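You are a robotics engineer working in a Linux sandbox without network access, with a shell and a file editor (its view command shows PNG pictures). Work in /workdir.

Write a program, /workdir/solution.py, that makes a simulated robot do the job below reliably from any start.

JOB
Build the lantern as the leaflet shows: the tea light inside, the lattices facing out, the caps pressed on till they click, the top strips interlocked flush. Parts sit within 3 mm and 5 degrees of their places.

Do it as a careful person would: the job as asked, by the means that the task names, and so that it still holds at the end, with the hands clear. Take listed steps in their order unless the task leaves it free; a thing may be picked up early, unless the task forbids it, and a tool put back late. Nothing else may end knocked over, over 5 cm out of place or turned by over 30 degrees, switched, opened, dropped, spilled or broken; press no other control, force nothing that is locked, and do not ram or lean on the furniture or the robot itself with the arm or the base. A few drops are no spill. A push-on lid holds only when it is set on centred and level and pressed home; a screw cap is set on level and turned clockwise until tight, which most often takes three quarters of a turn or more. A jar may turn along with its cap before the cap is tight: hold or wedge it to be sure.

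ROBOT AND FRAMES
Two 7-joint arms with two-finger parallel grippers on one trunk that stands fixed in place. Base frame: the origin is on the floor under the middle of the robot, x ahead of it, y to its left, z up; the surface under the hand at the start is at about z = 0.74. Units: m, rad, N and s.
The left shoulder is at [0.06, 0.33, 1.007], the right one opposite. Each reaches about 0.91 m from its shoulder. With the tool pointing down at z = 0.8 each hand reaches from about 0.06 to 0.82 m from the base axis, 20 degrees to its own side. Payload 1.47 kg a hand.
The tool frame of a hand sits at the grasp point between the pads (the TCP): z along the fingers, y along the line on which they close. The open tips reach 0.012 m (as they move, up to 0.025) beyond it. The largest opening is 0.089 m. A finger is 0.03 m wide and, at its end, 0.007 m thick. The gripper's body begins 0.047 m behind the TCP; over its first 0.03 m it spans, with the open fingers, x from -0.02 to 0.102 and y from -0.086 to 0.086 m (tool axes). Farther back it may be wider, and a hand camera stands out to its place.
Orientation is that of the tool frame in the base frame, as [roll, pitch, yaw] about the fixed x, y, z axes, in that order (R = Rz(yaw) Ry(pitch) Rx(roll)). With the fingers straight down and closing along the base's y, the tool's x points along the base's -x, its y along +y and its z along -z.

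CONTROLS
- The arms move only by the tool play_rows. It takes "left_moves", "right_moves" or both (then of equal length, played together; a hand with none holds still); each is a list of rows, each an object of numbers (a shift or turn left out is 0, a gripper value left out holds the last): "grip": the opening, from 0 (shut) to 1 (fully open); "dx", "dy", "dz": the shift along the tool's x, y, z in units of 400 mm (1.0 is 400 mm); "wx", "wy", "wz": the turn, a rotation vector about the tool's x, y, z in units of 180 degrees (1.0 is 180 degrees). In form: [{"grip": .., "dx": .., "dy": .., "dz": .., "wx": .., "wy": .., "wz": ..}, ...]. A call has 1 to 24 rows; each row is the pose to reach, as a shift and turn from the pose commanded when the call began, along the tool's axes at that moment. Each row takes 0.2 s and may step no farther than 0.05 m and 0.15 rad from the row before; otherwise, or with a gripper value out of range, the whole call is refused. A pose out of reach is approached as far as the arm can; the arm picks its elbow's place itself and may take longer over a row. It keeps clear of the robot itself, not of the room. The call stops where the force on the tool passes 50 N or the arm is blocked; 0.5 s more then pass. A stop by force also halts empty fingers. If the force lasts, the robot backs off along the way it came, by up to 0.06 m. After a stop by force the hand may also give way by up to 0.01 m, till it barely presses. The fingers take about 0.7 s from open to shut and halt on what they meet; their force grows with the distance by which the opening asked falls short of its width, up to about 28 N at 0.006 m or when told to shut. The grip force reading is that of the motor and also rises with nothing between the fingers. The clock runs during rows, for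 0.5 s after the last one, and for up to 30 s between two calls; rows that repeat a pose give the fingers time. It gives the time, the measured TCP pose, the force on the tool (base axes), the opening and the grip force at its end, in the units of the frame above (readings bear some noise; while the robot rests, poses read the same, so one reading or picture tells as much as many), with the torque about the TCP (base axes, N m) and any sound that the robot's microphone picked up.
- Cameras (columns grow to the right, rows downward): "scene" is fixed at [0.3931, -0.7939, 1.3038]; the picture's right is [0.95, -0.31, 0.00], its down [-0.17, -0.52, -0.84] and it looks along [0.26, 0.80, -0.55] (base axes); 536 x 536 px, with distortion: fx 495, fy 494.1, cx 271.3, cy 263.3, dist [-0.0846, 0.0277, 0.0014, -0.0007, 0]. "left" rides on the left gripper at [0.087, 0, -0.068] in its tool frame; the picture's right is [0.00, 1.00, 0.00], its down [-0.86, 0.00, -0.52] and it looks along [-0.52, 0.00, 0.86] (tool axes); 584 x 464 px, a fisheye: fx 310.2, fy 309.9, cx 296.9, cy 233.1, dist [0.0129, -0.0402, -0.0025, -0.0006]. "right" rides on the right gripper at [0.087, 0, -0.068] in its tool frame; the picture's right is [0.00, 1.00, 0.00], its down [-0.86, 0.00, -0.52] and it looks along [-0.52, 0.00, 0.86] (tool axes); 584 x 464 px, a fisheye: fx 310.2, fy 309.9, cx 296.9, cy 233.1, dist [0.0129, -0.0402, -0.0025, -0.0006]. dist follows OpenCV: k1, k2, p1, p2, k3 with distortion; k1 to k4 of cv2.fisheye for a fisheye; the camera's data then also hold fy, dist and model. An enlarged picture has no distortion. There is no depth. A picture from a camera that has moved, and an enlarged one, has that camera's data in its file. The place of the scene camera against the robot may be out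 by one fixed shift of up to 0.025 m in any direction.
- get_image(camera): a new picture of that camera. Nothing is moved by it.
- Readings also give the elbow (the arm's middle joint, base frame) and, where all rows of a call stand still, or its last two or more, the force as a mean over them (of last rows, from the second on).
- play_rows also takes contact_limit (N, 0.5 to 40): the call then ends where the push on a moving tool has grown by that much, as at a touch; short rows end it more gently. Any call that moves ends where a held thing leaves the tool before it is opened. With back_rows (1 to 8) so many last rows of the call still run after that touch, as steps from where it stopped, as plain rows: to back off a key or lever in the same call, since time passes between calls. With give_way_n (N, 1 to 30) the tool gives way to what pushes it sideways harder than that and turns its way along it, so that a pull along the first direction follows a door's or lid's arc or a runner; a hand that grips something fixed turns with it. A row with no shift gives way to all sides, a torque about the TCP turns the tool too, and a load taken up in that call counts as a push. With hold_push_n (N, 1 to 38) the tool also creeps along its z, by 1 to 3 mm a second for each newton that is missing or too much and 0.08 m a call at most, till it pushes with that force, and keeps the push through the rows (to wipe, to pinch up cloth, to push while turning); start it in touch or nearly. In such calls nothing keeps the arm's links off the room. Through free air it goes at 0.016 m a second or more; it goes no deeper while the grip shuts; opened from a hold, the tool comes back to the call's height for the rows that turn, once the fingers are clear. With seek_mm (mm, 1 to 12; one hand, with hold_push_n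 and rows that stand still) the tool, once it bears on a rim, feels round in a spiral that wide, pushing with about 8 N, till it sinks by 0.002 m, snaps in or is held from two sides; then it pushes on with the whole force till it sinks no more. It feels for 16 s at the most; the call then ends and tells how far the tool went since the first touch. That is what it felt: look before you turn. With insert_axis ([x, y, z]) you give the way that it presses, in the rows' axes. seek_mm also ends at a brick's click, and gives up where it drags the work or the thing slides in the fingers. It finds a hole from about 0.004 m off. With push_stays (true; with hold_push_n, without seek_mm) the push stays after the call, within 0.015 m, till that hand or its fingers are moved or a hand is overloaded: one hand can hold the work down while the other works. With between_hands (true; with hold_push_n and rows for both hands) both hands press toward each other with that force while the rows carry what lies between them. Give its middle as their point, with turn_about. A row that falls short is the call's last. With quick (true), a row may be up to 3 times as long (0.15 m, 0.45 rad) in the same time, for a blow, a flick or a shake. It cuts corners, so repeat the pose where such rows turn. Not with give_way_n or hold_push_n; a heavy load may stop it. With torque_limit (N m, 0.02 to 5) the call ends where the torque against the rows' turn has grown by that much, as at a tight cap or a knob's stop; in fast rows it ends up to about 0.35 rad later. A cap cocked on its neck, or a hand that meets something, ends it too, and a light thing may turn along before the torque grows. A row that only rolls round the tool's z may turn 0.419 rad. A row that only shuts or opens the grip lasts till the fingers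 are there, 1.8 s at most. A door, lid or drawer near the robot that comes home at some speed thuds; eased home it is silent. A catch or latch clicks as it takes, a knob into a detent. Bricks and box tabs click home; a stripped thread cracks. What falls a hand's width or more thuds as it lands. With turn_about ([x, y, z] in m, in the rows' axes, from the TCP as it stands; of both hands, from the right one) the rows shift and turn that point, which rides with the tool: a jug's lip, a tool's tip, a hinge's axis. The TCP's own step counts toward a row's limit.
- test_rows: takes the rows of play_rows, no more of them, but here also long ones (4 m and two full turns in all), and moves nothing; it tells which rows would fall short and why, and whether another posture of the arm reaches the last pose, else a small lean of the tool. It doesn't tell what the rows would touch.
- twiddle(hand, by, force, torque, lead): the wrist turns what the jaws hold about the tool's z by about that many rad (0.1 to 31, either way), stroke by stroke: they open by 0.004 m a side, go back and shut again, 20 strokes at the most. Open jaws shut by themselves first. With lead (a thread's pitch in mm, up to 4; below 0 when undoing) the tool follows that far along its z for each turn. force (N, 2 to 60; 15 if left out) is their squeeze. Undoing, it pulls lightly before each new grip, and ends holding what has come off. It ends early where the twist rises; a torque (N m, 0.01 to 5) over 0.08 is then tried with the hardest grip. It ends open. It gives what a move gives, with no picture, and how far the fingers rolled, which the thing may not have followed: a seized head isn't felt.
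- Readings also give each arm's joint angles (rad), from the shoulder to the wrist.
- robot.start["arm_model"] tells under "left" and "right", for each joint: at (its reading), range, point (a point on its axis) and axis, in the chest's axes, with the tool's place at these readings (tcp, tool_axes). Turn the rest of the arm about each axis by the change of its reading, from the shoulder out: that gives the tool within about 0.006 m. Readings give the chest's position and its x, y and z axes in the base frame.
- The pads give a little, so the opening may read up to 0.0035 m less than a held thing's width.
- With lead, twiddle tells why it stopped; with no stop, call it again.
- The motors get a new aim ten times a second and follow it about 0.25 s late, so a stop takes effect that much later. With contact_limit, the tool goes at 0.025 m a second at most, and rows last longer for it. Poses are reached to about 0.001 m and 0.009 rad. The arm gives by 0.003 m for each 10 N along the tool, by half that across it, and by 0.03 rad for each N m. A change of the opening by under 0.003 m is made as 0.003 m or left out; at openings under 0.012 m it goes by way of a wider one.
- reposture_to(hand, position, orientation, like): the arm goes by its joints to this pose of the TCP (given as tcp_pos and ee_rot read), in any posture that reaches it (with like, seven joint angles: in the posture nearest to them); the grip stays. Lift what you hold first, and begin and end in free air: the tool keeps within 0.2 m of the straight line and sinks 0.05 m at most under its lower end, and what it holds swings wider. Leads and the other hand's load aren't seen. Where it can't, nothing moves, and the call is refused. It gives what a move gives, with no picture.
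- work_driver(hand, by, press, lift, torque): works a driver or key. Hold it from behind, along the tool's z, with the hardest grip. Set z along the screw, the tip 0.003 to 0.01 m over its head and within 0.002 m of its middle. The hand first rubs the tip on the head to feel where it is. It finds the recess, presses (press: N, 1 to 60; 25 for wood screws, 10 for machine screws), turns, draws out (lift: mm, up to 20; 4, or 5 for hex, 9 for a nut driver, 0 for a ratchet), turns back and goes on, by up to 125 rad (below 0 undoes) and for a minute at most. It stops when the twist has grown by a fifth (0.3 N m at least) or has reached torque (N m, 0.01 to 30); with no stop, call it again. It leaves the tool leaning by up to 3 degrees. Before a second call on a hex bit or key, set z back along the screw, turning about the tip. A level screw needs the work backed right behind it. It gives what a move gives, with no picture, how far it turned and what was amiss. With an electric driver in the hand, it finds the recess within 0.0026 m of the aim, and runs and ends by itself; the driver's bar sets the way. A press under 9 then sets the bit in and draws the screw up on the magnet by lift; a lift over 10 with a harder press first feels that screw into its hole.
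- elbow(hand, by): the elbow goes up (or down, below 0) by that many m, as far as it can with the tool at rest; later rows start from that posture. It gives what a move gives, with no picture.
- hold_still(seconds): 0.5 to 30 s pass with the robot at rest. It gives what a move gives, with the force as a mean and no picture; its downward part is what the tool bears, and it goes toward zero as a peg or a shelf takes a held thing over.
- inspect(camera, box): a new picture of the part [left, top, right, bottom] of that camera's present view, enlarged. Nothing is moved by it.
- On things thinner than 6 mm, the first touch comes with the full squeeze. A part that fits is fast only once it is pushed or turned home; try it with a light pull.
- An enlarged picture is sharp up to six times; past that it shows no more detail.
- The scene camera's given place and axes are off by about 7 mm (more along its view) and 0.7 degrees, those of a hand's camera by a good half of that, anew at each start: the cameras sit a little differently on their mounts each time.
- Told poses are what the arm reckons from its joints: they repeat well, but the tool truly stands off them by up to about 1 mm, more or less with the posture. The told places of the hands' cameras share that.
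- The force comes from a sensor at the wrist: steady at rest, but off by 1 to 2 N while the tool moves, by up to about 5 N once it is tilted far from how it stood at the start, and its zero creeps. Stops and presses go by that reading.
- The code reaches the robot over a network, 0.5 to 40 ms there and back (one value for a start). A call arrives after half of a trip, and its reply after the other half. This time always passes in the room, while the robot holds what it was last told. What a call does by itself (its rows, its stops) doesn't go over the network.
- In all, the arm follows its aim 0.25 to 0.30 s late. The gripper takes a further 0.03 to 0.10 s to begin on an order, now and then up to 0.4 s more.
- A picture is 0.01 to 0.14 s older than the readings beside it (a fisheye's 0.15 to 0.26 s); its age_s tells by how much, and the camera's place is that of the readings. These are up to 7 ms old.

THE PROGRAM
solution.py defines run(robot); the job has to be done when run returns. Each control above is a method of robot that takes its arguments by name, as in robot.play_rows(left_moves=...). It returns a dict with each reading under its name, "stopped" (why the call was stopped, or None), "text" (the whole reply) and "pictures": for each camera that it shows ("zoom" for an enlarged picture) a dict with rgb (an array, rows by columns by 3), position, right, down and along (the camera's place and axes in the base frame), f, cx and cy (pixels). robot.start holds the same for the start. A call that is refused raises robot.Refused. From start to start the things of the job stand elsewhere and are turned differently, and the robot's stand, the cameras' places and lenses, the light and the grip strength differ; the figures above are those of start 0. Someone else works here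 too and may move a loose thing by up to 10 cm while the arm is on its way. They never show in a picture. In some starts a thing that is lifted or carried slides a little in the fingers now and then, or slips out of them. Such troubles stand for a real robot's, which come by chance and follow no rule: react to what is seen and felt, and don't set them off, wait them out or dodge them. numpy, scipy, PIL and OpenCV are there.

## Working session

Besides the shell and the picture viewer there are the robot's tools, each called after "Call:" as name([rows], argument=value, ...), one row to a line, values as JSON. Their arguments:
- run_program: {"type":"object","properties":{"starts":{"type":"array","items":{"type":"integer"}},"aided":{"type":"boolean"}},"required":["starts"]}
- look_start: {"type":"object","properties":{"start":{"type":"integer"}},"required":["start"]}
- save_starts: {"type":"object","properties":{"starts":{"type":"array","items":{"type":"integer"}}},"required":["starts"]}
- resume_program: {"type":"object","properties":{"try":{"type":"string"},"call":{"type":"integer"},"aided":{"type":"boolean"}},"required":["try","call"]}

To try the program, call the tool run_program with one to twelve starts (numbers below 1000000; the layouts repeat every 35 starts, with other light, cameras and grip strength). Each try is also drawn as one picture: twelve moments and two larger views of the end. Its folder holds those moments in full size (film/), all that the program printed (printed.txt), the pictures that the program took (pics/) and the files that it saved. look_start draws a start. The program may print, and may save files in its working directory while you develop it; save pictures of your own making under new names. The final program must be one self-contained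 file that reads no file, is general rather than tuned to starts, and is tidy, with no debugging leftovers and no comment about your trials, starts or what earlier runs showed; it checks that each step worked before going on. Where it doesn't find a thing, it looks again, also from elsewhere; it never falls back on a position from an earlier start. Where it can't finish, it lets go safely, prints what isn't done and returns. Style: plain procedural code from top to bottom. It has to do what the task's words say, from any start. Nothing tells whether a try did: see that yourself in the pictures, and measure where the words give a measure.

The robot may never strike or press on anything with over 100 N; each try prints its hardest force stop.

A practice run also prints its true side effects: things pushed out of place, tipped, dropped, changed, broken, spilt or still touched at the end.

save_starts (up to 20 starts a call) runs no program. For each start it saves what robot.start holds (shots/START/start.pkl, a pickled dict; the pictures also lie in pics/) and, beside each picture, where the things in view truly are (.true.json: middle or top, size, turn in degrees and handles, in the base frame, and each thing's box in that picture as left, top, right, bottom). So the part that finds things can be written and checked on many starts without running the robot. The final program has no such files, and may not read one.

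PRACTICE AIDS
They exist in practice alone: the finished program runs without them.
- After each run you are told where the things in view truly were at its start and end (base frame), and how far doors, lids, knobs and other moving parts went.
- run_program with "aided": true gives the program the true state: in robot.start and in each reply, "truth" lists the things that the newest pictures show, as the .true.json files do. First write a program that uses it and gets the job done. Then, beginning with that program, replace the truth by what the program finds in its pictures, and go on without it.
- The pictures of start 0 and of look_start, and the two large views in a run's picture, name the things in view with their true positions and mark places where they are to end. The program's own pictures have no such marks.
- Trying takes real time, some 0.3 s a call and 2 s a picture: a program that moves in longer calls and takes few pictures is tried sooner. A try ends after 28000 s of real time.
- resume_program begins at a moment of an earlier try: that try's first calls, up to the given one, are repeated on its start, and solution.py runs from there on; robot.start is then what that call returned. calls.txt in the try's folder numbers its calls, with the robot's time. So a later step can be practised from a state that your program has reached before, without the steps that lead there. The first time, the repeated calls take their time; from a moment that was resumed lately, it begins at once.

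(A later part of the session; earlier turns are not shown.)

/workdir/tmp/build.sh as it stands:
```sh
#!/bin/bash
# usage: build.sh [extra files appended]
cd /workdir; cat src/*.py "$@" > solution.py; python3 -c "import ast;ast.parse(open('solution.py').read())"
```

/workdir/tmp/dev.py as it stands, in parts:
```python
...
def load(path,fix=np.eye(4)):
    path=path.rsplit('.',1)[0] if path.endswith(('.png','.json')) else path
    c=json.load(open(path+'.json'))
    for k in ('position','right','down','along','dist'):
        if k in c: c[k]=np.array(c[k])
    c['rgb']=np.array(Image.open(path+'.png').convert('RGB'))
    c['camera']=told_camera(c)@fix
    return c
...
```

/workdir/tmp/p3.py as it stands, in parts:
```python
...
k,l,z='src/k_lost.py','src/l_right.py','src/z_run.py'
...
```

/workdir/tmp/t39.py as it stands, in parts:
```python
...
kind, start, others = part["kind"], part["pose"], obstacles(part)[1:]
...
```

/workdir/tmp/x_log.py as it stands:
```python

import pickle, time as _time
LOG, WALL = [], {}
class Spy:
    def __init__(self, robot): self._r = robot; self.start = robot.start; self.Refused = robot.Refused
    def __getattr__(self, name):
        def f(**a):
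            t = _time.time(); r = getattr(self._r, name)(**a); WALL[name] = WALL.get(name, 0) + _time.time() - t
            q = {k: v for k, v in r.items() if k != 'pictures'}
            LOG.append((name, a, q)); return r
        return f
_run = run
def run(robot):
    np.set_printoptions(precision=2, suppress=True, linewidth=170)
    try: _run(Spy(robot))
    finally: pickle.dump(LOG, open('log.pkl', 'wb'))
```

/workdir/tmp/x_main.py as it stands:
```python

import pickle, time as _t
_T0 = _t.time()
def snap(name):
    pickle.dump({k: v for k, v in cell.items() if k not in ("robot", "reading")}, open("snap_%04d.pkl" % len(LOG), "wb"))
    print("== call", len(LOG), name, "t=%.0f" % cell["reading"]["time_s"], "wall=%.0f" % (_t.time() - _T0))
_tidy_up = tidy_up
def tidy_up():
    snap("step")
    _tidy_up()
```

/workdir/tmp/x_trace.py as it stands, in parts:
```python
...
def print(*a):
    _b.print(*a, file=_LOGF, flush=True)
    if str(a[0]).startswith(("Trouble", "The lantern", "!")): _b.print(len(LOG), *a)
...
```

Call:
run_program(starts=[525019,875022,875024,875025,875026,875027,875028,875029,875030,875031,875032,875033])

```text
start 525019: the program ran to its end; ended at 715 s after 414 calls; force stops 0; side effects: none; picture: runs/060_start525019/film.png
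truly, at the start (base frame, m): lantern base middle [0.563, 0.086, 0.751], turned -81.0 degrees; battery tea light middle [0.735, 0.239, 0.76], turned -144.0 degrees; grooved post middle [0.47, -0.07, 0.826], turned -180.0 degrees; lattice panel middle [0.48, 0.28, 0.806], turned -90.0 degrees; notched strip middle [0.464, -0.303, 0.748], turned 19.0 degrees; grooved post middle [0.535, -0.07, 0.826], turned 90.0 degrees; lattice panel middle [0.54, 0.28, 0.806], turned -90.0 degrees; notched strip middle [0.696, 0.066, 0.748], turned 121.0 degrees; grooved post middle [0.6, -0.07, 0.826], turned 90.0 degrees; lattice panel middle [0.6, 0.28, 0.806], turned -90.0 degrees; notched strip middle [0.558, -0.206, 0.748], turned -92.0 degrees; grooved post middle [0.665, -0.07, 0.826], turned -180.0 degrees; lattice panel middle [0.66, 0.28, 0.806], turned -90.0 degrees; notched strip middle [0.739, -0.14, 0.748], turned -83.0 degrees; lantern top frame middle [0.473, 0.46, 0.747], turned 146.0 degrees; cherry cap middle [0.84, -0.241, 0.749], turned 121.0 degrees
truly, at the end (base frame, m): lantern base middle [0.55, 0.077, 0.751], turned -80.0 degrees; battery tea light middle [0.55, 0.077, 0.776], turned -164.0 degrees; grooved post middle [0.595, 0.141, 0.83], turned -170.0 degrees; lattice panel middle [0.604, 0.087, 0.824], turned 100.0 degrees; notched strip middle [0.554, 0.057, 0.901], turned 10.0 degrees; grooved post middle [0.614, 0.033, 0.83], turned 100.0 degrees; lattice panel middle [0.56, 0.023, 0.824], turned 10.0 degrees; notched strip middle [0.546, 0.099, 0.901], turned -170.0 degrees; grooved post middle [0.505, 0.014, 0.83], turned 10.0 degrees; lattice panel middle [0.541, 0.132, 0.824], turned -170.0 degrees; notched strip middle [0.571, 0.082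, 0.901], turned -80.0 degrees; grooved post middle [0.486, 0.122, 0.83], turned -80.0 degrees; lattice panel middle [0.495, 0.068, 0.824], turned -80.0 degrees; notched strip middle [0.529, 0.074, 0.901], turned 100.0 degrees; lantern top frame middle [0.55, 0.078, 0.894], turned -170.0 degrees; cherry cap middle [0.505, 0.014, 0.911], turned 69.0 degrees
The lantern is built.

start 875022: the program ran to its end; ended at 1208 s after 614 calls; force stops 0; side effects: none; picture: runs/060_start875022/film.png
truly, at the start (base frame, m): lantern base middle [0.699, 0.078, 0.751], turned -79.0 degrees; battery tea light middle [0.463, 0.26, 0.76], turned 122.0 degrees; grooved post middle [0.52, -0.07, 0.826], turned -180.0 degrees; lattice panel middle [0.53, 0.28, 0.806], turned -90.0 degrees; notched strip middle [0.534, 0.17, 0.748], turned 2.0 degrees; grooved post middle [0.585, -0.07, 0.826], turned 90.0 degrees; lattice panel middle [0.59, 0.28, 0.806], turned -90.0 degrees; notched strip middle [0.483, -0.004, 0.748], turned -1.0 degrees; grooved post middle [0.65, -0.07, 0.826], turned 90.0 degrees; lattice panel middle [0.65, 0.28, 0.806], turned -90.0 degrees; notched strip middle [0.569, -0.23, 0.748], turned -90.0 degrees; grooved post middle [0.715, -0.07, 0.826], turned -180.0 degrees; lattice panel middle [0.71, 0.28, 0.806], turned -90.0 degrees; notched strip middle [0.657, -0.234, 0.748], turned -89.0 degrees; lantern top frame middle [0.703, 0.457, 0.747], turned 49.0 degrees; cherry cap middle [0.584, 0.051, 0.749], turned -162.0 degrees
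truly, at the end (base frame, m): lantern base middle [0.559, 0.063, 0.751], turned -71.0 degrees; battery tea light middle [0.559, 0.063, 0.776], turned 170.0 degrees; grooved post middle [0.594, 0.133, 0.83], turned -161.0 degrees; lattice panel middle [0.611, 0.081, 0.824], turned 108.0 degrees; notched strip middle [0.552, 0.083, 0.901], turned 19.0 degrees; grooved post middle [0.629, 0.029, 0.83], turned 108.0 degrees; lattice panel middle [0.577, 0.011, 0.824], turned 19.0 degrees; notched strip middle [0.566, 0.043, 0.901], turned 19.0 degrees; grooved post middle [0.524, -0.006, 0.83], turned 19.0 degrees; lattice panel middle [0.541, 0.115, 0.824], turned -161.0 degrees; notched strip middle [0.579, 0.07, 0.901], turned -71.0 degrees; grooved post middle [0.489, 0.098, 0.83], turned -71.0 degrees; lattice panel middle [0.507, 0.045, 0.824], turned -71.0 degrees; notched strip middle [0.539, 0.056, 0.901], turned -71.0 degrees; lantern top frame middle [0.559, 0.063, 0.894], turned 19.0 degrees; cherry cap middle [0.594, 0.133, 0.911], turned -175.0 degrees
Trouble: the panel did not come up as it should
Trouble: the panel did not come up as it should
The lantern is built.

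start 875024: the program ran to its end; ended at 693 s after 406 calls; force stops 0; side effects: none; picture: runs/060_start875024/film.png
truly, at the start (base frame, m): 
truly, at the end (base frame, m): lantern base middle [0.454, 0.206, 0.751], turned 91.0 degrees; battery tea light middle [0.455, 0.206, 0.776], turned -75.0 degrees; grooved post middle [0.398, 0.26, 0.83], turned -89.0 degrees; lattice panel middle [0.399, 0.204, 0.824], turned -89.0 degrees; notched strip middle [0.476, 0.206, 0.901], turned -89.0 degrees; grooved post middle [0.401, 0.15, 0.83], turned 1.0 degrees; lattice panel middle [0.456, 0.151, 0.824], turned 1.0 degrees; notched strip middle [0.434, 0.205, 0.901], turned -89.0 degrees; grooved post middle [0.508, 0.262, 0.83], turned -179.0 degrees; lattice panel middle [0.51, 0.207, 0.824], turned 91.0 degrees; notched strip middle [0.455, 0.226, 0.901], turned 1.0 degrees; grooved post middle [0.511, 0.152, 0.83], turned 91.0 degrees; lattice panel middle [0.454, 0.261, 0.824], turned -179.0 degrees; notched strip middle [0.455, 0.185, 0.901], turned 1.0 degrees; lantern top frame middle [0.455, 0.206, 0.894], turned -89.0 degrees; cherry cap middle [0.398, 0.26, 0.911], turned 105.0 degrees
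The lantern is built.

start 875025: the program ran to its end; ended at 831 s after 448 calls; force stops 0; side effects: none; picture: runs/060_start875025/film.png
truly, at the start (base frame, m): 
truly, at the end (base frame, m): lantern base middle [0.562, 0.077, 0.751], turned -178.0 degrees; battery tea light middle [0.562, 0.078, 0.776], turned -28.0 degrees; grooved post middle [0.616, 0.133, 0.83], turned -178.0 degrees; lattice panel middle [0.617, 0.078, 0.824], turned 92.0 degrees; notched strip middle [0.542, 0.076, 0.901], turned -88.0 degrees; grooved post middle [0.509, 0.02, 0.83], turned 1.0 degrees; lattice panel middle [0.564, 0.022, 0.824], turned 2.0 degrees; notched strip middle [0.584, 0.078, 0.901], turned -88.0 degrees; grooved post middle [0.619, 0.023, 0.83], turned 92.0 degrees; lattice panel middle [0.561, 0.131, 0.824], turned -178.0 degrees; notched strip middle [0.563, 0.098, 0.901], turned -179.0 degrees; grooved post middle [0.506, 0.13, 0.83], turned -88.0 degrees; lattice panel middle [0.507, 0.075, 0.824], turned -88.0 degrees; notched strip middle [0.564, 0.056, 0.901], turned -178.0 degrees; lantern top frame middle [0.563, 0.077, 0.894], turned -178.0 degrees; cherry cap middle [0.509, 0.02, 0.911], turned -17.0 degrees
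The lantern is built.

start 875026: the program ran to its end; ended at 730 s after 414 calls; force stops 0; side effects: none; picture: runs/060_start875026/film.png
truly, at the start (base frame, m): 
truly, at the end (base frame, m): lantern base middle [0.624, 0.25, 0.751], turned -82.0 degrees; battery tea light middle [0.624, 0.25, 0.776], turned 162.0 degrees; grooved post middle [0.562, 0.296, 0.83], turned -82.0 degrees; lattice panel middle [0.679, 0.257, 0.824], turned 98.0 degrees; notched strip middle [0.646, 0.253, 0.901], turned 98.0 degrees; grooved post middle [0.687, 0.203, 0.83], turned 98.0 degrees; lattice panel middle [0.633, 0.195, 0.824], turned 9.0 degrees; notched strip middle [0.604, 0.246, 0.901], turned -82.0 degrees; grooved post middle [0.578, 0.187, 0.83], turned 8.0 degrees; lattice panel middle [0.617, 0.304, 0.824], turned -171.0 degrees; notched strip middle [0.628, 0.229, 0.901], turned 8.0 degrees; grooved post middle [0.671, 0.312, 0.83], turned -172.0 degrees; lattice panel middle [0.57, 0.241, 0.824], turned -82.0 degrees; notched strip middle [0.622, 0.27, 0.901], turned 8.0 degrees; lantern top frame middle [0.625, 0.249, 0.894], turned -172.0 degrees; cherry cap middle [0.671, 0.312, 0.911], turned 43.0 degrees
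The lantern is built.

start 875027: the program ran to its end; ended at 761 s after 445 calls; force stops 0; side effects: none; picture: runs/060_start875027/film.png
truly, at the start (base frame, m): lantern base middle [0.48, 0.221, 0.751], turned -177.0 degrees; battery tea light middle [0.666, 0.249, 0.76], turned 154.0 degrees; grooved post middle [0.47, 0.03, 0.826], turned 180.0 degrees; lattice panel middle [0.48, 0.38, 0.806], turned -90.0 degrees; notched strip middle [0.494, 0.095, 0.748], turned -179.0 degrees; grooved post middle [0.535, 0.03, 0.826], turned 90.0 degrees; lattice panel middle [0.54, 0.38, 0.806], turned -90.0 degrees; notched strip middle [0.776, -0.199, 0.748], turned -29.0 degrees; grooved post middle [0.6, 0.03, 0.826], turned 90.0 degrees; lattice panel middle [0.6, 0.38, 0.806], turned -90.0 degrees; notched strip middle [0.603, -0.066, 0.748], turned -97.0 degrees; grooved post middle [0.665, 0.03, 0.826], turned 180.0 degrees; lattice panel middle [0.66, 0.38, 0.806], turned -90.0 degrees; notched strip middle [0.526, -0.064, 0.748], turned -56.0 degrees; lantern top frame middle [0.623, 0.562, 0.747], turned 70.0 degrees; cherry cap middle [0.798, -0.29, 0.749], turned 121.0 degrees
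truly, at the end (base frame, m): lantern base middle [0.449, 0.172, 0.751], turned -179.0 degrees; battery tea light middle [0.449, 0.172, 0.776], turned 124.0 degrees; grooved post middle [0.394, 0.226, 0.83], turned -89.0 degrees; lattice panel middle [0.505, 0.173, 0.824], turned 91.0 degrees; notched strip middle [0.47, 0.172, 0.901], turned -89.0 degrees; grooved post middle [0.504, 0.228, 0.83], turned -179.0 degrees; lattice panel middle [0.449, 0.227, 0.824], turned -179.0 degrees; notched strip middle [0.428, 0.172, 0.901], turned 91.0 degrees; grooved post middle [0.395, 0.116, 0.83], turned 1.0 degrees; lattice panel middle [0.451, 0.117, 0.824], turned 1.0 degrees; notched strip middle [0.45, 0.151, 0.901], turned 1.0 degrees; grooved post middle [0.505, 0.118, 0.83], turned 91.0 degrees; lattice panel middle [0.394, 0.171, 0.824], turned -89.0 degrees; notched strip middle [0.449, 0.193, 0.901], turned 0.0 degrees; lantern top frame middle [0.449, 0.172, 0.894], turned 1.0 degrees; cherry cap middle [0.395, 0.116, 0.911], turned -117.0 degrees
The lantern is built.

start 875028: the program ran to its end; ended at 1081 s after 558 calls; force stops 0; side effects: none; picture: runs/060_start875028/film.png
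truly, at the start (base frame, m): 
truly, at the end (base frame, m): lantern base middle [0.527, 0.079, 0.751], turned -117.0 degrees; battery tea light middle [0.527, 0.079, 0.776], turned 127.0 degrees; grooved post middle [0.503, 0.153, 0.83], turned -117.0 degrees; lattice panel middle [0.576, 0.054, 0.824], turned 63.0 degrees; notched strip middle [0.508, 0.089, 0.901], turned -117.0 degrees; grooved post middle [0.601, 0.103, 0.83], turned 153.0 degrees; lattice panel middle [0.552, 0.127, 0.824], turned 153.0 degrees; notched strip middle [0.546, 0.07, 0.901], turned 63.0 degrees; grooved post middle [0.551, 0.005, 0.83], turned 63.0 degrees; lattice panel middle [0.502, 0.029, 0.824], turned -27.0 degrees; notched strip middle [0.537, 0.098, 0.901], turned -27.0 degrees; grooved post middle [0.453, 0.054, 0.83], turned -27.0 degrees; lattice panel middle [0.478, 0.104, 0.824], turned -117.0 degrees; notched strip middle [0.517, 0.06, 0.901], turned 153.0 degrees; lantern top frame middle [0.527, 0.079, 0.894], turned 63.0 degrees; cherry cap middle [0.551, 0.005, 0.911], turned -115.0 degrees
Trouble: the light is not in the fingers
The lantern is built.

start 875029: the program ran to its end; ended at 746 s after 427 calls; force stops 0; side effects: none; picture: runs/060_start875029/film.png
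truly, at the start (base frame, m): lantern base middle [0.644, 0.083, 0.751], turned 158.0 degrees; battery tea light middle [0.377, -0.094, 0.76], turned -170.0 degrees; grooved post middle [0.47, -0.07, 0.826], turned -180.0 degrees; lattice panel middle [0.48, 0.28, 0.806], turned -90.0 degrees; notched strip middle [0.516, -0.291, 0.748], turned -84.0 degrees; grooved post middle [0.535, -0.07, 0.826], turned 90.0 degrees; lattice panel middle [0.54, 0.28, 0.806], turned -90.0 degrees; notched strip middle [0.789, -0.194, 0.748], turned 115.0 degrees; grooved post middle [0.6, -0.07, 0.826], turned 90.0 degrees; lattice panel middle [0.6, 0.28, 0.806], turned -90.0 degrees; notched strip middle [0.57, -0.183, 0.748], turned -83.0 degrees; grooved post middle [0.665, -0.07, 0.826], turned -180.0 degrees; lattice panel middle [0.66, 0.28, 0.806], turned -90.0 degrees; notched strip middle [0.643, -0.184, 0.748], turned -67.0 degrees; lantern top frame middle [0.573, 0.478, 0.747], turned -91.0 degrees; cherry cap middle [0.408, -0.409, 0.749], turned -58.0 degrees
truly, at the end (base frame, m): lantern base middle [0.553, 0.072, 0.751], turned 158.0 degrees; battery tea light middle [0.554, 0.073, 0.776], turned 138.0 degrees; grooved post middle [0.524, 0.144, 0.83], turned -112.0 degrees; lattice panel middle [0.605, 0.051, 0.824], turned 67.0 degrees; notched strip middle [0.562, 0.092, 0.901], turned -22.0 degrees; grooved post middle [0.625, 0.102, 0.83], turned 158.0 degrees; lattice panel middle [0.575, 0.123, 0.824], turned 158.0 degrees; notched strip middle [0.546, 0.053, 0.901], turned 158.0 degrees; grooved post middle [0.584, 0.001, 0.83], turned 68.0 degrees; lattice panel middle [0.533, 0.021, 0.824], turned -22.0 degrees; notched strip middle [0.574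, 0.065, 0.901], turned 68.0 degrees; grooved post middle [0.482, 0.043, 0.83], turned -22.0 degrees; lattice panel middle [0.503, 0.094, 0.824], turned -112.0 degrees; notched strip middle [0.534, 0.081, 0.901], turned 67.0 degrees; lantern top frame middle [0.554, 0.072, 0.894], turned 158.0 degrees; cherry cap middle [0.584, 0.001, 0.911], turned -20.0 degrees
The lantern is built.

start 875030: the program ran to its end; ended at 787 s after 452 calls; force stops 0; side effects: none; picture: runs/060_start875030/film.png
truly, at the start (base frame, m): lantern base middle [0.675, 0.038, 0.751], turned -24.0 degrees; battery tea light middle [0.487, 0.087, 0.76], turned -47.0 degrees; grooved post middle [0.52, -0.12, 0.826], turned -180.0 degrees; lattice panel middle [0.53, 0.23, 0.806], turned -90.0 degrees; notched strip middle [0.428, -0.09, 0.748], turned 66.0 degrees; grooved post middle [0.585, -0.12, 0.826], turned 90.0 degrees; lattice panel middle [0.59, 0.23, 0.806], turned -90.0 degrees; notched strip middle [0.498, -0.314, 0.748], turned -176.0 degrees; grooved post middle [0.65, -0.12, 0.826], turned 90.0 degrees; lattice panel middle [0.65, 0.23, 0.806], turned -90.0 degrees; notched strip middle [0.617, -0.218, 0.748], turned -89.0 degrees; grooved post middle [0.715, -0.12, 0.826], turned -180.0 degrees; lattice panel middle [0.71, 0.23, 0.806], turned -90.0 degrees; notched strip middle [0.807, -0.227, 0.748], turned -57.0 degrees; lantern top frame middle [0.535, 0.405, 0.747], turned -90.0 degrees; cherry cap middle [0.808, -0.318, 0.749], turned -152.0 degrees
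truly, at the end (base frame, m): lantern base middle [0.547, 0.042, 0.751], turned -23.0 degrees; battery tea light middle [0.547, 0.043, 0.776], turned -100.0 degrees; grooved post middle [0.619, 0.072, 0.83], turned 157.0 degrees; lattice panel middle [0.598, 0.021, 0.824], turned 68.0 degrees; notched strip middle [0.555, 0.062, 0.901], turned 158.0 degrees; grooved post middle [0.475, 0.013, 0.83], turned -22.0 degrees; lattice panel middle [0.569, 0.093, 0.824], turned 158.0 degrees; notched strip middle [0.539, 0.023, 0.901], turned 157.0 degrees; grooved post middle [0.577, -0.03, 0.83], turned 68.0 degrees; lattice panel middle [0.527, -0.009, 0.824], turned -23.0 degrees; notched strip middle [0.528, 0.051, 0.901], turned -112.0 degrees; grooved post middle [0.517, 0.114, 0.83], turned -112.0 degrees; lattice panel middle [0.496, 0.063, 0.824], turned -112.0 degrees; notched strip middle [0.567, 0.034, 0.901], turned -112.0 degrees; lantern top frame middle [0.547, 0.043, 0.894], turned -112.0 degrees; cherry cap middle [0.475, 0.013, 0.911], turned -172.0 degrees
The lantern is built.

start 875031: the program ran to its end; ended at 804 s after 461 calls; force stops 0; side effects: none; picture: runs/060_start875031/film.png
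truly, at the start (base frame, m): 
truly, at the end (base frame, m): lantern base middle [0.556, 0.071, 0.751], turned 98.0 degrees; battery tea light middle [0.556, 0.071, 0.776], turned 113.0 degrees; grooved post middle [0.603, 0.133, 0.83], turned -172.0 degrees; lattice panel middle [0.611, 0.079, 0.824], turned 98.0 degrees; notched strip middle [0.536, 0.068, 0.901], turned -82.0 degrees; grooved post middle [0.619, 0.025, 0.83], turned 99.0 degrees; lattice panel middle [0.564, 0.016, 0.824], turned 8.0 degrees; notched strip middle [0.578, 0.074, 0.901], turned -82.0 degrees; grooved post middle [0.51, 0.008, 0.83], turned 8.0 degrees; lattice panel middle [0.549, 0.126, 0.824], turned -172.0 degrees; notched strip middle [0.554, 0.092, 0.901], turned 8.0 degrees; grooved post middle [0.494, 0.117, 0.83], turned -82.0 degrees; lattice panel middle [0.502, 0.063, 0.824], turned -82.0 degrees; notched strip middle [0.56, 0.05, 0.901], turned -172.0 degrees; lantern top frame middle [0.557, 0.071, 0.894], turned -82.0 degrees; cherry cap middle [0.603, 0.133, 0.911], turned -104.0 degrees
The lantern is built.

start 875032: the program ran to its end; ended at 875 s after 463 calls; force stops 0; side effects: none; picture: runs/060_start875032/film.png
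truly, at the start (base frame, m): 
truly, at the end (base frame, m): lantern base middle [0.553, 0.066, 0.751], turned -180.0 degrees; battery tea light middle [0.553, 0.066, 0.776], turned 83.0 degrees; grooved post middle [0.608, 0.121, 0.83], turned -180.0 degrees; lattice panel middle [0.608, 0.065, 0.824], turned 90.0 degrees; notched strip middle [0.533, 0.065, 0.901], turned -90.0 degrees; grooved post middle [0.608, 0.011, 0.83], turned 90.0 degrees; lattice panel middle [0.554, 0.011, 0.824], turned 0.0 degrees; notched strip middle [0.575, 0.066, 0.901], turned -90.0 degrees; grooved post middle [0.498, 0.01, 0.83], turned 0.0 degrees; lattice panel middle [0.553, 0.121, 0.824], turned -180.0 degrees; notched strip middle [0.554, 0.044, 0.901], turned -180.0 degrees; grooved post middle [0.498, 0.121, 0.83], turned -90.0 degrees; lattice panel middle [0.498, 0.065, 0.824], turned -90.0 degrees; notched strip middle [0.554, 0.086, 0.901], turned -180.0 degrees; lantern top frame middle [0.554, 0.065, 0.894], turned 0.0 degrees; cherry cap middle [0.608, 0.011, 0.911], turned 165.0 degrees
Trouble: the light is not in the fingers
The lantern is built.

start 875033: the program ran to its end; ended at 729 s after 421 calls; force stops 0; side effects: none; picture: runs/060_start875033/film.png
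truly, at the start (base frame, m): lantern base middle [0.518, 0.192, 0.751], turned 125.0 degrees; battery tea light middle [0.355, 0.493, 0.76], turned 13.0 degrees; grooved post middle [0.42, 0.03, 0.826], turned -180.0 degrees; lattice panel middle [0.43, 0.38, 0.806], turned -90.0 degrees; notched strip middle [0.722, -0.072, 0.748], turned 49.0 degrees; grooved post middle [0.485, 0.03, 0.826], turned 90.0 degrees; lattice panel middle [0.49, 0.38, 0.806], turned -90.0 degrees; notched strip middle [0.408, -0.184, 0.748], turned -169.0 degrees; grooved post middle [0.55, 0.03, 0.826], turned 90.0 degrees; lattice panel middle [0.55, 0.38, 0.806], turned -90.0 degrees; notched strip middle [0.473, -0.07, 0.748], turned -96.0 degrees; grooved post middle [0.615, 0.03, 0.826], turned -180.0 degrees; lattice panel middle [0.61, 0.38, 0.806], turned -90.0 degrees; notched strip middle [0.56, -0.075, 0.748], turned -61.0 degrees; lantern top frame middle [0.604, 0.558, 0.747], turned -112.0 degrees; cherry cap middle [0.387, -0.047, 0.749], turned 163.0 degrees
truly, at the end (base frame, m): lantern base middle [0.458, 0.17, 0.751], turned 127.0 degrees; battery tea light middle [0.458, 0.17, 0.776], turned -41.0 degrees; grooved post middle [0.469, 0.247, 0.83], turned -143.0 degrees; lattice panel middle [0.503, 0.203, 0.824], turned 126.0 degrees; notched strip middle [0.471, 0.153, 0.901], turned 37.0 degrees; grooved post middle [0.381, 0.181, 0.83], turned -53.0 degrees; lattice panel middle [0.425, 0.215, 0.824], turned -143.0 degrees; notched strip middle [0.446, 0.187, 0.901], turned -143.0 degrees; grooved post middle [0.447, 0.093, 0.83], turned 37.0 degrees; lattice panel middle [0.492, 0.126, 0.824], turned 37.0 degrees; notched strip middle [0.475, 0.183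, 0.901], turned -53.0 degrees; grooved post middle [0.535, 0.159, 0.83], turned 127.0 degrees; lattice panel middle [0.414, 0.137, 0.824], turned -53.0 degrees; notched strip middle [0.442, 0.157, 0.901], turned -53.0 degrees; lantern top frame middle [0.459, 0.17, 0.894], turned -143.0 degrees; cherry cap middle [0.469, 0.247, 0.911], turned 169.0 degrees
The lantern is built.
```

```bash
cd /workdir; ls runs/060_start875022 | head; cat runs/060_start875022/printed.txt; cat tmp/calls.py; grep -n -i "stop\|touch" runs/060_start875022/calls.txt | head -60
```

```text
calls.txt
film
film.png
pics
printed.txt
solution.py
Trouble: the panel did not come up as it should
Trouble: the panel did not come up as it should
The lantern is built.
import pickle,sys,numpy as np
L=pickle.load(open(f'runs/{sys.argv[1]}/log.pkl','rb'))
a0=int(sys.argv[2]); b0=int(sys.argv[3]) if len(sys.argv)>3 else len(L)
for i in range(a0%len(L),b0):
    n,a,q=L[i]
    if n=='play_rows':
        h='left' if 'left_moves' in a else 'right'; r=a[h+'_moves'][-1]
        print(i,h[0],len(a[h+'_moves']),a.get('contact_limit',''),[round(r[k]*(400 if k[0]=='d' else 180),1) for k in ('dx','dy','dz','wx','wy','wz')],q[h+'_tcp_pos'],q[h+'_ee_rot'],'F',q[h+'_contact_force'],'w',q[h+'_width'],q[h+'_joint angles'] if '-j' in sys.argv[0:1] or len(sys.argv)>4 else '',[l[:150] for l in q['text'].split('\n') if not l.startswith(('right_','chest','left_','time','left joints','right joints'))] or '')
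    else: print(i,n,a)
```

View /workdir/runs/060_start875022/film.png

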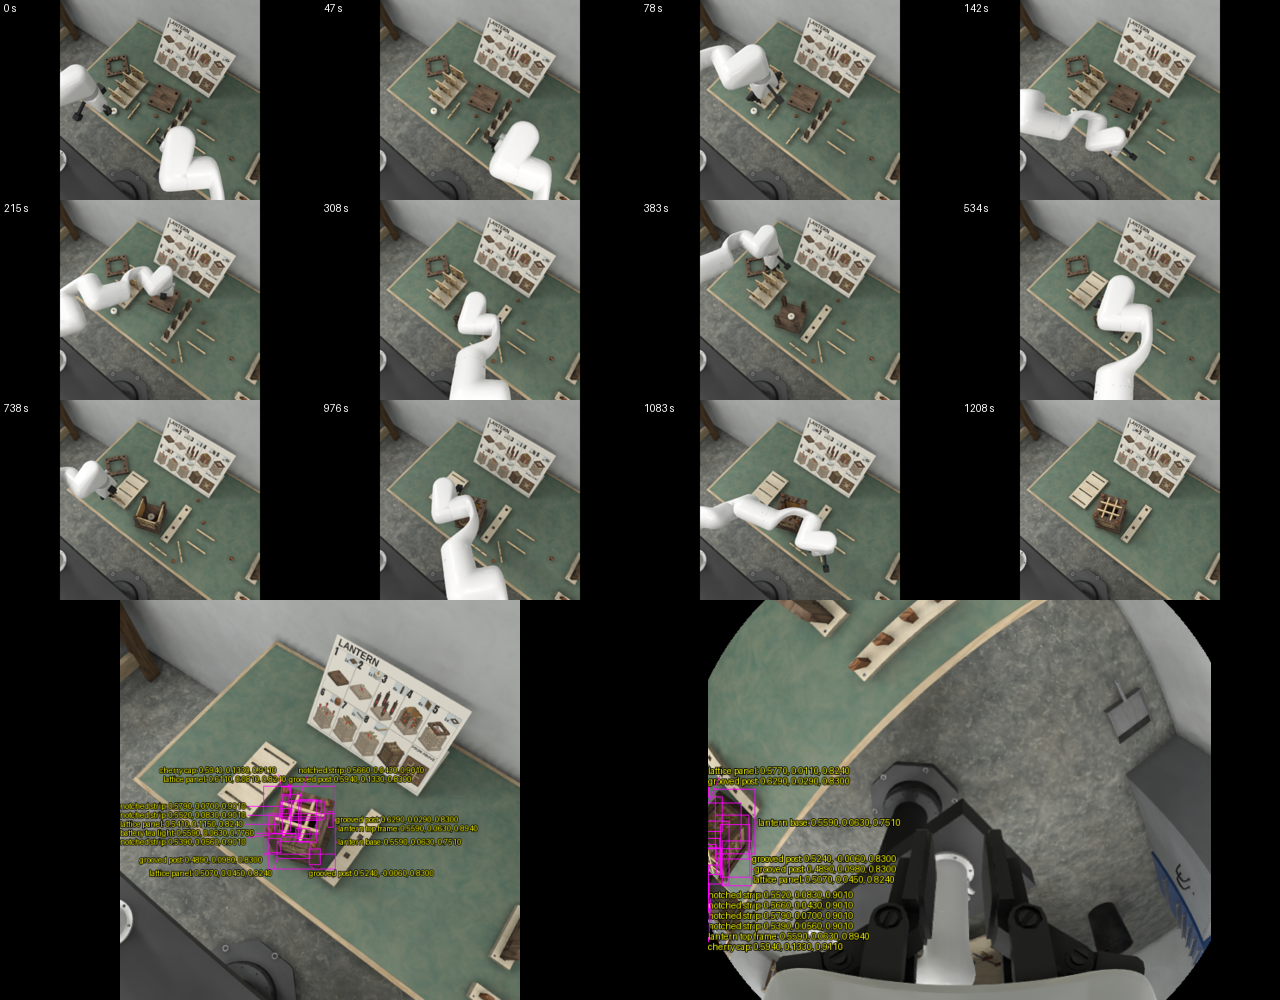

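```bash
cd /workdir && awk 'NR>=255 && NR<=400' runs/060_start875022/calls.txt | cut -c1-150; ls runs/060_start875022/pics | tr '\n' ' '
```

```text
255 495.2 s play_rows
256 498.2 s play_rows
257 498.2 s inspect
258 499.4 s play_rows
259 501.3 s play_rows
260 502.3 s play_rows
261 503.4 s play_rows
262 504.3 s play_rows
263 505.9 s play_rows
264 508.9 s play_rows
265 512.0 s play_rows
266 512.1 s get_image
267 516.7 s play_rows
268 516.7 s get_image
269 521.3 s play_rows
270 521.4 s get_image
271 525.4 s play_rows
272 525.4 s get_image
273 529.4 s play_rows
274 529.5 s get_image
275 534.3 s play_rows
276 534.3 s get_image
277 536.1 s play_rows
278 536.1 s get_image
279 540.8 s play_rows
280 540.8 s get_image
281 545.5 s play_rows
282 548.7 s play_rows
283 548.8 s get_image
284 553.4 s play_rows
285 553.4 s get_image
286 558.0 s play_rows
287 558.0 s get_image
288 562.0 s play_rows
289 562.1 s get_image
290 566.1 s play_rows
291 566.1 s get_image
292 570.9 s play_rows
293 570.9 s get_image
294 572.8 s play_rows
295 572.8 s get_image
296 577.4 s play_rows
297 577.4 s get_image
298 593.6 s play_rows
299 596.0 s play_rows
300 596.0 s inspect
301 598.6 s play_rows
302 598.7 s inspect
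303 603.1 s play_rows
304 603.1 s inspect
305 608.6 s play_rows
306 611.2 s play_rows
307 611.2 s get_image
308 624.8 s play_rows
309 628.5 s play_rows
310 628.5 s inspect
311 631.2 s play_rows
312 631.2 s inspect
313 635.6 s play_rows
314 635.7 s inspect
315 638.7 s play_rows
316 644.2 s play_rows
317 646.9 s play_rows
318 647.0 s inspect
319 661.8 s play_rows
320 666.4 s play_rows
321 666.4 s get_image
322 668.8 s play_rows
323 668.9 s get_image
324 674.1 s play_rows
325 674.1 s inspect
326 679.6 s play_rows
327 682.3 s play_rows
328 682.4 s get_image
329 699.0 s play_rows
330 699.0 s inspect
331 700.0 s play_rows
332 700.1 s inspect
333 705.6 s play_rows
334 708.5 s play_rows
335 708.6 s inspect
336 714.2 s play_rows
337 717.1 s play_rows
338 717.2 s inspect
339 731.6 s play_rows
340 734.8 s reposture_to
341 737.8 s play_rows
342 737.9 s inspect
343 739.2 s play_rows
344 741.0 s play_rows
345 741.9 s play_rows
346 743.0 s play_rows
347 744.0 s play_rows
348 745.5 s play_rows
349 748.5 s play_rows
350 751.3 s play_rows
351 751.4 s get_image
352 756.0 s play_rows
353 756.0 s get_image
354 760.6 s play_rows
355 760.7 s get_image
356 764.7 s play_rows
357 764.7 s get_image
358 768.7 s play_rows
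359 768.8 s get_image
360 773.6 s play_rows
361 773.6 s get_image
362 775.4 s play_rows
363 775.4 s get_image
364 780.0 s play_rows
365 780.1 s get_image
366 785.0 s play_rows
367 787.8 s play_rows
368 787.9 s get_image
369 792.5 s play_rows
370 792.5 s get_image
371 797.1 s play_rows
372 797.2 s get_image
373 801.2 s play_rows
374 801.2 s get_image
375 805.2 s play_rows
376 805.2 s get_image
377 810.0 s play_rows
378 810.1 s get_image
379 811.9 s play_rows
380 811.9 s get_image
381 816.5 s play_rows
382 816.5 s get_image
383 833.1 s play_rows
384 833.1 s inspect
385 835.4 s play_rows
386 835.4 s inspect
387 840.5 s play_rows
388 840.5 s inspect
389 846.0 s play_rows
390 848.1 s play_rows
391 848.2 s inspect
392 863.6 s play_rows
393 865.6 s play_rows
394 865.6 s inspect
395 866.8 s play_rows
396 868.7 s play_rows
397 869.9 s play_rows
398 871.4 s play_rows
399 876.9 s play_rows
400 879.4 s play_rows
000_left.json 000_left.png 000_right.json 000_right.png 000_scene.json 000_scene.png 008_right.json 008_right.png 011_right.json 011_right.png 013_right.json 013_right.png 016_right.json 016_right.png 018_right.json 018_right.png 021_right.json 021_right.png 023_right.json 023_right.png 026_right.json 026_right.png 030_left.json 030_left.png 033_left.json 033_left.png 035_left.json 035_left.png 038_left.json 038_left.png 040_left.json 040_left.png 043_left.json 043_left.png 045_left.json 045_left.png 048_left.json 048_left.png 052_zoom.json 052_zoom.png 055_zoom.json 055_zoom.png 058_zoom.json 058_zoom.png 067_zoom.json 067_zoom.png 076_zoom.json 076_zoom.png 080_zoom.json 080_zoom.png 088_zoom.json 088_zoom.png 096_zoom.json 096_zoom.png 107_zoom.json 107_zoom.png 116_left.json 116_left.png 121_zoom.json 121_zoom.png 128_zoom.json 128_zoom.png 130_zoom.json 130_zoom.png 132_zoom.json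 132_zoom.png 137_zoom.json 137_zoom.png 141_zoom.json 141_zoom.png 149_zoom.json 149_zoom.png 152_zoom.json 152_zoom.png 154_zoom.json 154_zoom.png 158_zoom.json 158_zoom.png 165_zoom.json 165_zoom.png 168_zoom.json 168_zoom.png 176_zoom.json 176_zoom.png 179_zoom.json 179_zoom.png 185_zoom.json 185_zoom.png 189_zoom.json 189_zoom.png 195_zoom.json 195_zoom.png 197_zoom.json 197_zoom.png 203_zoom.json 203_zoom.png 205_zoom.json 205_zoom.png 212_zoom.json 212_zoom.png 215_zoom.json 215_zoom.png 220_zoom.json 220_zoom.png 224_zoom.json 224_zoom.png 230_zoom.json 230_zoom.png 233_zoom.json 233_zoom.png 241_zoom.json 241_zoom.png 244_zoom.json 244_zoom.png 251_zoom.json 251_zoom.png 254_zoom.json 254_zoom.png 256_zoom.json 256_zoom.png 263_zoom.json 263_zoom.png 266_zoom.json 266_zoom.png 273_zoom.json 273_zoom.png 275_zoom.json 275_zoom.png 278_zoom.json 278_zoom.png 280_zoom.json 280_zoom.png 288_zoom.json 288_zoom.png 290_zoom.json 290_zoom.png 293_zoom.json 293_zoom.png 303_right.json 303_right.png 305_right.json 305_right.png 307_right.json 307_right.png 309_right.json 309_right.png 311_right.json 311_right.png 314_right.json 314_right.png 316_right.json 316_right.png 318_right.json 318_right.png 321_left.json 321_left.png 323_left.json 323_left.png 325_left.json 325_left.png 327_left.json 327_left.png 330_left.json 330_left.png 332_left.json 332_left.png 334_left.json 334_left.png 336_left.json 336_left.png 340_zoom.json 340_zoom.png 342_zoom.json 342_zoom.png 344_zoom.json 344_zoom.png 347_right.json 347_right.png 351_zoom.json 351_zoom.png 353_zoom.json 353_zoom.png 355_zoom.json 355_zoom.png 359_zoom.json 359_zoom.png 363_right.json 363_right.png 365_right.json 365_right.png 367_zoom.json 367_zoom.png 370_right.json 370_right.png 373_zoom.json 373_zoom.png 375_zoom.json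 375_zoom.png 378_zoom.json 378_zoom.png 381_zoom.json 381_zoom.png 386_zoom.json 386_zoom.png 395_right.json 395_right.png 397_right.json 397_right.png 399_right.json 399_right.png 401_right.json 401_right.png 403_right.json 403_right.png 405_right.json 405_right.png 407_right.json 407_right.png 410_right.json 410_right.png 413_left.json 413_left.png 415_left.json 415_left.png 417_left.json 417_left.png 419_left.json 419_left.png 421_left.json 421_left.png 423_left.json 423_left.png 425_left.json 425_left.png 427_left.json 427_left.png 430_zoom.json 430_zoom.png 432_zoom.json 432_zoom.png 434_zoom.json 434_zoom.png 437_zoom.json 437_zoom.png 440_zoom.json 440_zoom.png 448_zoom.json 448_zoom.png 451_zoom.json 451_zoom.png 458_zoom.json 458_zoom.png 460_zoom.json 460_zoom.png 466_zoom.json 466_zoom.png 469_zoom.json 469_zoom.png 474_zoom.json 474_zoom.png 479_zoom.json 479_zoom.png 485_zoom.json 485_zoom.png 490_zoom.json 490_zoom.png 497_zoom.json 497_zoom.png 500_zoom.json 500_zoom.png 506_zoom.json 506_zoom.png 514_zoom.json 514_zoom.png 516_zoom.json 516_zoom.png 522_zoom.json 522_zoom.png 525_zoom.json 525_zoom.png 531_zoom.json 531_zoom.png 535_zoom.json 535_zoom.png 542_zoom.json 542_zoom.png 545_zoom.json 545_zoom.png 551_zoom.json 551_zoom.png 553_zoom.json 553_zoom.png 561_zoom.json 561_zoom.png 569_zoom.json 569_zoom.png 578_zoom.json 578_zoom.png 587_zoom.json 587_zoom.png 590_zoom.json 590_zoom.png 597_zoom.json 597_zoom.png 600_zoom.json 600_zoom.png 605_zoom.json 605_zoom.png 607_zoom.json 607_zoom.png 610_zoom.json 610_zoom.png 617_zoom.json 617_zoom.png 619_zoom.json 619_zoom.png 624_zoom.json 624_zoom.png 629_zoom.json 629_zoom.png 631_zoom.json 631_zoom.png 637_zoom.json 637_zoom.png 640_zoom.json 640_zoom.png 642_zoom.json 642_zoom.png 648_zoom.json 648_zoom.png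 650_zoom.json 650_zoom.png 652_zoom.json 652_zoom.png 658_zoom.json 658_zoom.png 660_zoom.json 660_zoom.png 666_zoom.json 666_zoom.png 
```

```bash
cd /workdir && bash tmp/build.sh tmp/x_main.py tmp/x_trace.py tmp/x_log.py && wc -l solution.py && python - <<'E'
from PIL import Image
ims=[Image.open(f'runs/060_start875022/pics/{n}_zoom.png').convert('RGB') for n in ('290','293','386','432','434')]
W=sum(i.size[0]*400//i.size[1] for i in ims); o=Image.new('RGB',(W,400)); x=0
for i in ims:
    w=i.size[0]*400//i.size[1]; o.paste(i.resize((w,400)),(x,0)); x+=w
o.save('tmp/v.png'); print(o.size)
E
```

```text
2616 solution.py
(2000, 400)
```

Call:
run_program(starts=[875022])

```text
start 875022: the program ran to its end; ended at 819 s after 467 calls; force stops 0; side effects: none; picture: runs/061_start875022/film.png
truly, at the start (base frame, m): lantern base middle [0.699, 0.078, 0.751], turned -79.0 degrees; battery tea light middle [0.463, 0.26, 0.76], turned 122.0 degrees; grooved post middle [0.52, -0.07, 0.826], turned -180.0 degrees; lattice panel middle [0.53, 0.28, 0.806], turned -90.0 degrees; notched strip middle [0.534, 0.17, 0.748], turned 2.0 degrees; grooved post middle [0.585, -0.07, 0.826], turned 90.0 degrees; lattice panel middle [0.59, 0.28, 0.806], turned -90.0 degrees; notched strip middle [0.483, -0.004, 0.748], turned -1.0 degrees; grooved post middle [0.65, -0.07, 0.826], turned 90.0 degrees; lattice panel middle [0.65, 0.28, 0.806], turned -90.0 degrees; notched strip middle [0.569, -0.23, 0.748], turned -90.0 degrees; grooved post middle [0.715, -0.07, 0.826], turned -180.0 degrees; lattice panel middle [0.71, 0.28, 0.806], turned -90.0 degrees; notched strip middle [0.657, -0.234, 0.748], turned -89.0 degrees; lantern top frame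 middle [0.703, 0.457, 0.747], turned 49.0 degrees; cherry cap middle [0.584, 0.051, 0.749], turned -162.0 degrees
truly, at the end (base frame, m): lantern base middle [0.56, 0.064, 0.751], turned -71.0 degrees; battery tea light middle [0.56, 0.064, 0.776], turned 170.0 degrees; grooved post middle [0.594, 0.134, 0.83], turned -161.0 degrees; lattice panel middle [0.612, 0.082, 0.824], turned 109.0 degrees; notched strip middle [0.554, 0.084, 0.901], turned 19.0 degrees; grooved post middle [0.63, 0.03, 0.83], turned 109.0 degrees; lattice panel middle [0.579, 0.012, 0.824], turned 19.0 degrees; notched strip middle [0.568, 0.044, 0.901], turned 19.0 degrees; grooved post middle [0.526, -0.006, 0.83], turned 19.0 degrees; lattice panel middle [0.543, 0.116, 0.824], turned -161.0 degrees; notched strip middle [0.581, 0.071, 0.901], turned -71.0 degrees; grooved post middle [0.49, 0.098, 0.83], turned -71.0 degrees; lattice panel middle [0.508, 0.045, 0.824], turned -71.0 degrees; notched strip middle [0.541, 0.057, 0.901], turned -71.0 degrees; lantern top frame middle [0.561, 0.064, 0.894], turned 19.0 degrees; cherry cap middle [0.594, 0.134, 0.911], turned -173.0 degrees
465 The lantern is built.
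```

```bash
cd /workdir && cat > solution.py <<'E'
def run(robot):
    print("\n".join(l for l in robot.start["text"].split("\n") if not l.startswith(("right_","chest"))))
    robot.get_image(camera="left")
    robot.inspect(camera="scene", box=[100,150,260,310])
E
python - <<'E'
import pickle,numpy as np
L=pickle.load(open('/workdir/runs/061_start875022/log.pkl','rb'))
E
python tmp/calls.py 061_start875022 254 266; grep -n "width\|^[0-9]* panel" runs/061_start875022/*.txt | sed -n 1,40p | cut -c1-150
```

```text
254 l 24  [-142.4, 81.7, -173.0, 2.5, -3.7, 115.8] [0.5866, 0.137, 1.0554] [-3.131, -0.025, -0.453] F [0.7, -0.2, -0.8] w 0.0059  
255 l 10  [46.5, 38.8, 23.7, -1.1, -1.0, 45.0] [0.6121, 0.0816, 1.0322] [3.141, -0.002, -1.236] F [0.4, -0.5, -0.5] w 0.0059  
256 inspect {'camera': 'left', 'box': [102, 73, 486, 458]}
257 l 2  [-1.4, -0.0, 1.9, 0.0, 0.0, 0.0] [0.6111, 0.0828, 1.0311] [3.141, -0.002, -1.236] F [0.4, -0.6, -0.5] w 0.0059  
258 l 15 3 [-0.0, -0.0, 29.0, 0.0, 0.0, 0.0] [0.6117, 0.0826, 1.0017] [3.141, -0.002, -1.236] F [0.4, -0.5, -0.5] w 0.0059  
259 inspect {'camera': 'left', 'box': [103, 76, 486, 460]}
260 l 2  [-1.3, -0.3, 0.3, 0.0, 0.0, 0.0] [0.6114, 0.0845, 1.0013] [3.141, -0.002, -1.234] F [0.4, -0.5, -0.6] w 0.0059  
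261 inspect {'camera': 'left', 'box': [102, 73, 489, 459]}
262 l 2  [0.2, -0.2, -0.8, 0.0, 0.0, 0.0] [0.6116, 0.0843, 1.0022] [3.141, -0.002, -1.236] F [0.4, -0.6, -0.5] w 0.0059  
263 l 8 3 [-0.0, -0.0, 14.1, 0.0, 0.0, 0.0] [0.6116, 0.084, 0.988] [3.141, -0.002, -1.236] F [0.4, -0.5, -0.6] w 0.0059  
264 l 23 3 [-0.1, -0.0, 110.9, 0.0, 0.0, 0.0] [0.6114, 0.0838, 0.8767] [3.14, -0.002, -1.234] F [0.5, -1.0, -0.4] w 0.0059  
265 l 5 3 [-0.0, -0.0, 9.6, 0.0, 0.0, 0.0] [0.6112, 0.0838, 0.8714] [3.141, -0.003, -1.234] F [0.6, -0.9, 0.1] w 0.0059  ["stopped in row 5 (left hand): the force on the tool changed by as much as was asked; the commanded pose now lies on the row's line, as far along as th"]
runs/061_start875022/trace.txt:24:  width 0.0082 [-0.1, 0.0, -0.3] 27.8
runs/061_start875022/trace.txt:30:  width 0.0082 [-0.1, -0.1, -0.2] 27.7
runs/061_start875022/trace.txt:35:  width 0.0195 [0.0, -0.1, 0.1] 27.9
runs/061_start875022/trace.txt:42:  width 0.0371 [0.4, 0.4, 0.6] 28.2
runs/061_start875022/trace.txt:53:  width 0.0218 [0.4, 0.3, 0.8] 28.0
runs/061_start875022/trace.txt:65:  width 0.0218 [0.1, 0.2, 0.4] 28.1
runs/061_start875022/trace.txt:79:  width 0.0218 [0.0, -0.3, -0.1] 27.3
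runs/061_start875022/trace.txt:93:  width 0.0218 [0.1, -0.4, -0.3] 28.0
runs/061_start875022/trace.txt:108:  width 0.0059 [1.8, -0.2, -0.3] 27.2
runs/061_start875022/trace.txt:133:  width 0.0059 [0.2, -0.1, -0.3] 27.9
runs/061_start875022/trace.txt:162:  width 0.0059 [0.2, -0.3, -0.3] 27.2
runs/061_start875022/trace.txt:195:  width 0.0059 [-1.6, -0.1, -0.2] 26.9
runs/061_start875022/trace.txt:216:  width 0.0281 [0.2, -0.6, -0.3] 27.4
runs/061_start875022/trace.txt:230:  width 0.0199 [-0.4, 0.0, 0.1] 27.5
runs/061_start875022/trace.txt:243:  width 0.0199 [0.2, 0.0, 0.5] 27.7
runs/061_start875022/trace.txt:260:  width 0.0195 [0.3, -0.2, 0.4] 27.5
runs/061_start875022/trace.txt:277:  width 0.0199 [0.3, -0.8, 0.1] 27.9
runs/061_start875022/trace.txt:325:  width 0.0082 [0.3, -0.7, -0.2] 28.1
runs/061_start875022/trace.txt:344:  width 0.0082 [1.1, -0.3, 1.7] 28.1
runs/061_start875022/trace.txt:363:  width 0.0082 [-0.2, -0.1, 1.3] 27.9
runs/061_start875022/trace.txt:382:  width 0.0082 [0.2, 0.1, 0.7] 28.4
```

Call:
resume_program(try="060_start875022", call=261)

```text
start 875022: the program ran to its end; ended at 503 s after 2 calls; force stops 0; side effects: lamp panel is still touched; picture: runs/062_start875022/film.png
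truly, at the start (base frame, m): lantern base middle [0.699, 0.078, 0.751], turned -79.0 degrees; battery tea light middle [0.463, 0.26, 0.76], turned 122.0 degrees; grooved post middle [0.52, -0.07, 0.826], turned -180.0 degrees; lattice panel middle [0.53, 0.28, 0.806], turned -90.0 degrees; notched strip middle [0.534, 0.17, 0.748], turned 2.0 degrees; grooved post middle [0.585, -0.07, 0.826], turned 90.0 degrees; lattice panel middle [0.59, 0.28, 0.806], turned -90.0 degrees; notched strip middle [0.483, -0.004, 0.748], turned -1.0 degrees; grooved post middle [0.65, -0.07, 0.826], turned 90.0 degrees; lattice panel middle [0.65, 0.28, 0.806], turned -90.0 degrees; notched strip middle [0.569, -0.23, 0.748], turned -90.0 degrees; grooved post middle [0.715, -0.07, 0.826], turned -180.0 degrees; lattice panel middle [0.71, 0.28, 0.806], turned -90.0 degrees; notched strip middle [0.657, -0.234, 0.748], turned -89.0 degrees; lantern top frame middle [0.703, 0.457, 0.747], turned 49.0 degrees; cherry cap middle [0.584, 0.051, 0.749], turned -162.0 degrees
truly, at the end (base frame, m): lantern base middle [0.559, 0.063, 0.751], turned -71.0 degrees; battery tea light middle [0.559, 0.063, 0.776], turned 170.0 degrees; grooved post middle [0.593, 0.133, 0.83], turned -160.0 degrees; lattice panel middle [0.525, 0.281, 0.806], turned -90.0 degrees; notched strip middle [0.501, -0.172, 0.748], turned -135.0 degrees; grooved post middle [0.628, 0.029, 0.83], turned 108.0 degrees; lattice panel middle [0.576, 0.011, 0.824], turned 19.0 degrees; notched strip middle [0.442, -0.072, 0.748], turned -90.0 degrees; grooved post middle [0.524, -0.007, 0.83], turned 19.0 degrees; lattice panel middle [0.541, 0.115, 0.824], turned -161.0 degrees; notched strip middle [0.569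, -0.23, 0.748], turned -90.0 degrees; grooved post middle [0.489, 0.098, 0.83], turned -71.0 degrees; lattice panel middle [0.506, 0.046, 0.824], turned -72.0 degrees; notched strip middle [0.657, -0.234, 0.748], turned -89.0 degrees; lantern top frame middle [0.703, 0.457, 0.747], turned 49.0 degrees; cherry cap middle [0.441, -0.17, 0.749], turned 168.0 degrees
time_s: 503.4
left_tcp_pos: [0.5211, 0.2814, 0.8535]
left_ee_rot: [3.053, 0.0, 1.572]
left_contact_force: [0.1, -0.5, -0.3]
left_moment: [0.08, 0.01, -0.09]
left_width: 0.0059
left_finger_force: 27.0
left_joint angles: [0.232, 0.091, -0.124, 2.316, 0.002, 0.648, 1.681]
left_elbow: [0.1382, 0.3179, 1.294]
left joints allow a turn about the tool's z of: [4.712, -1.396]
stopped in row 3 (left hand): the force on the tool changed by as much as was asked; the commanded pose now lies on the row's line, as far along as the tool got
```

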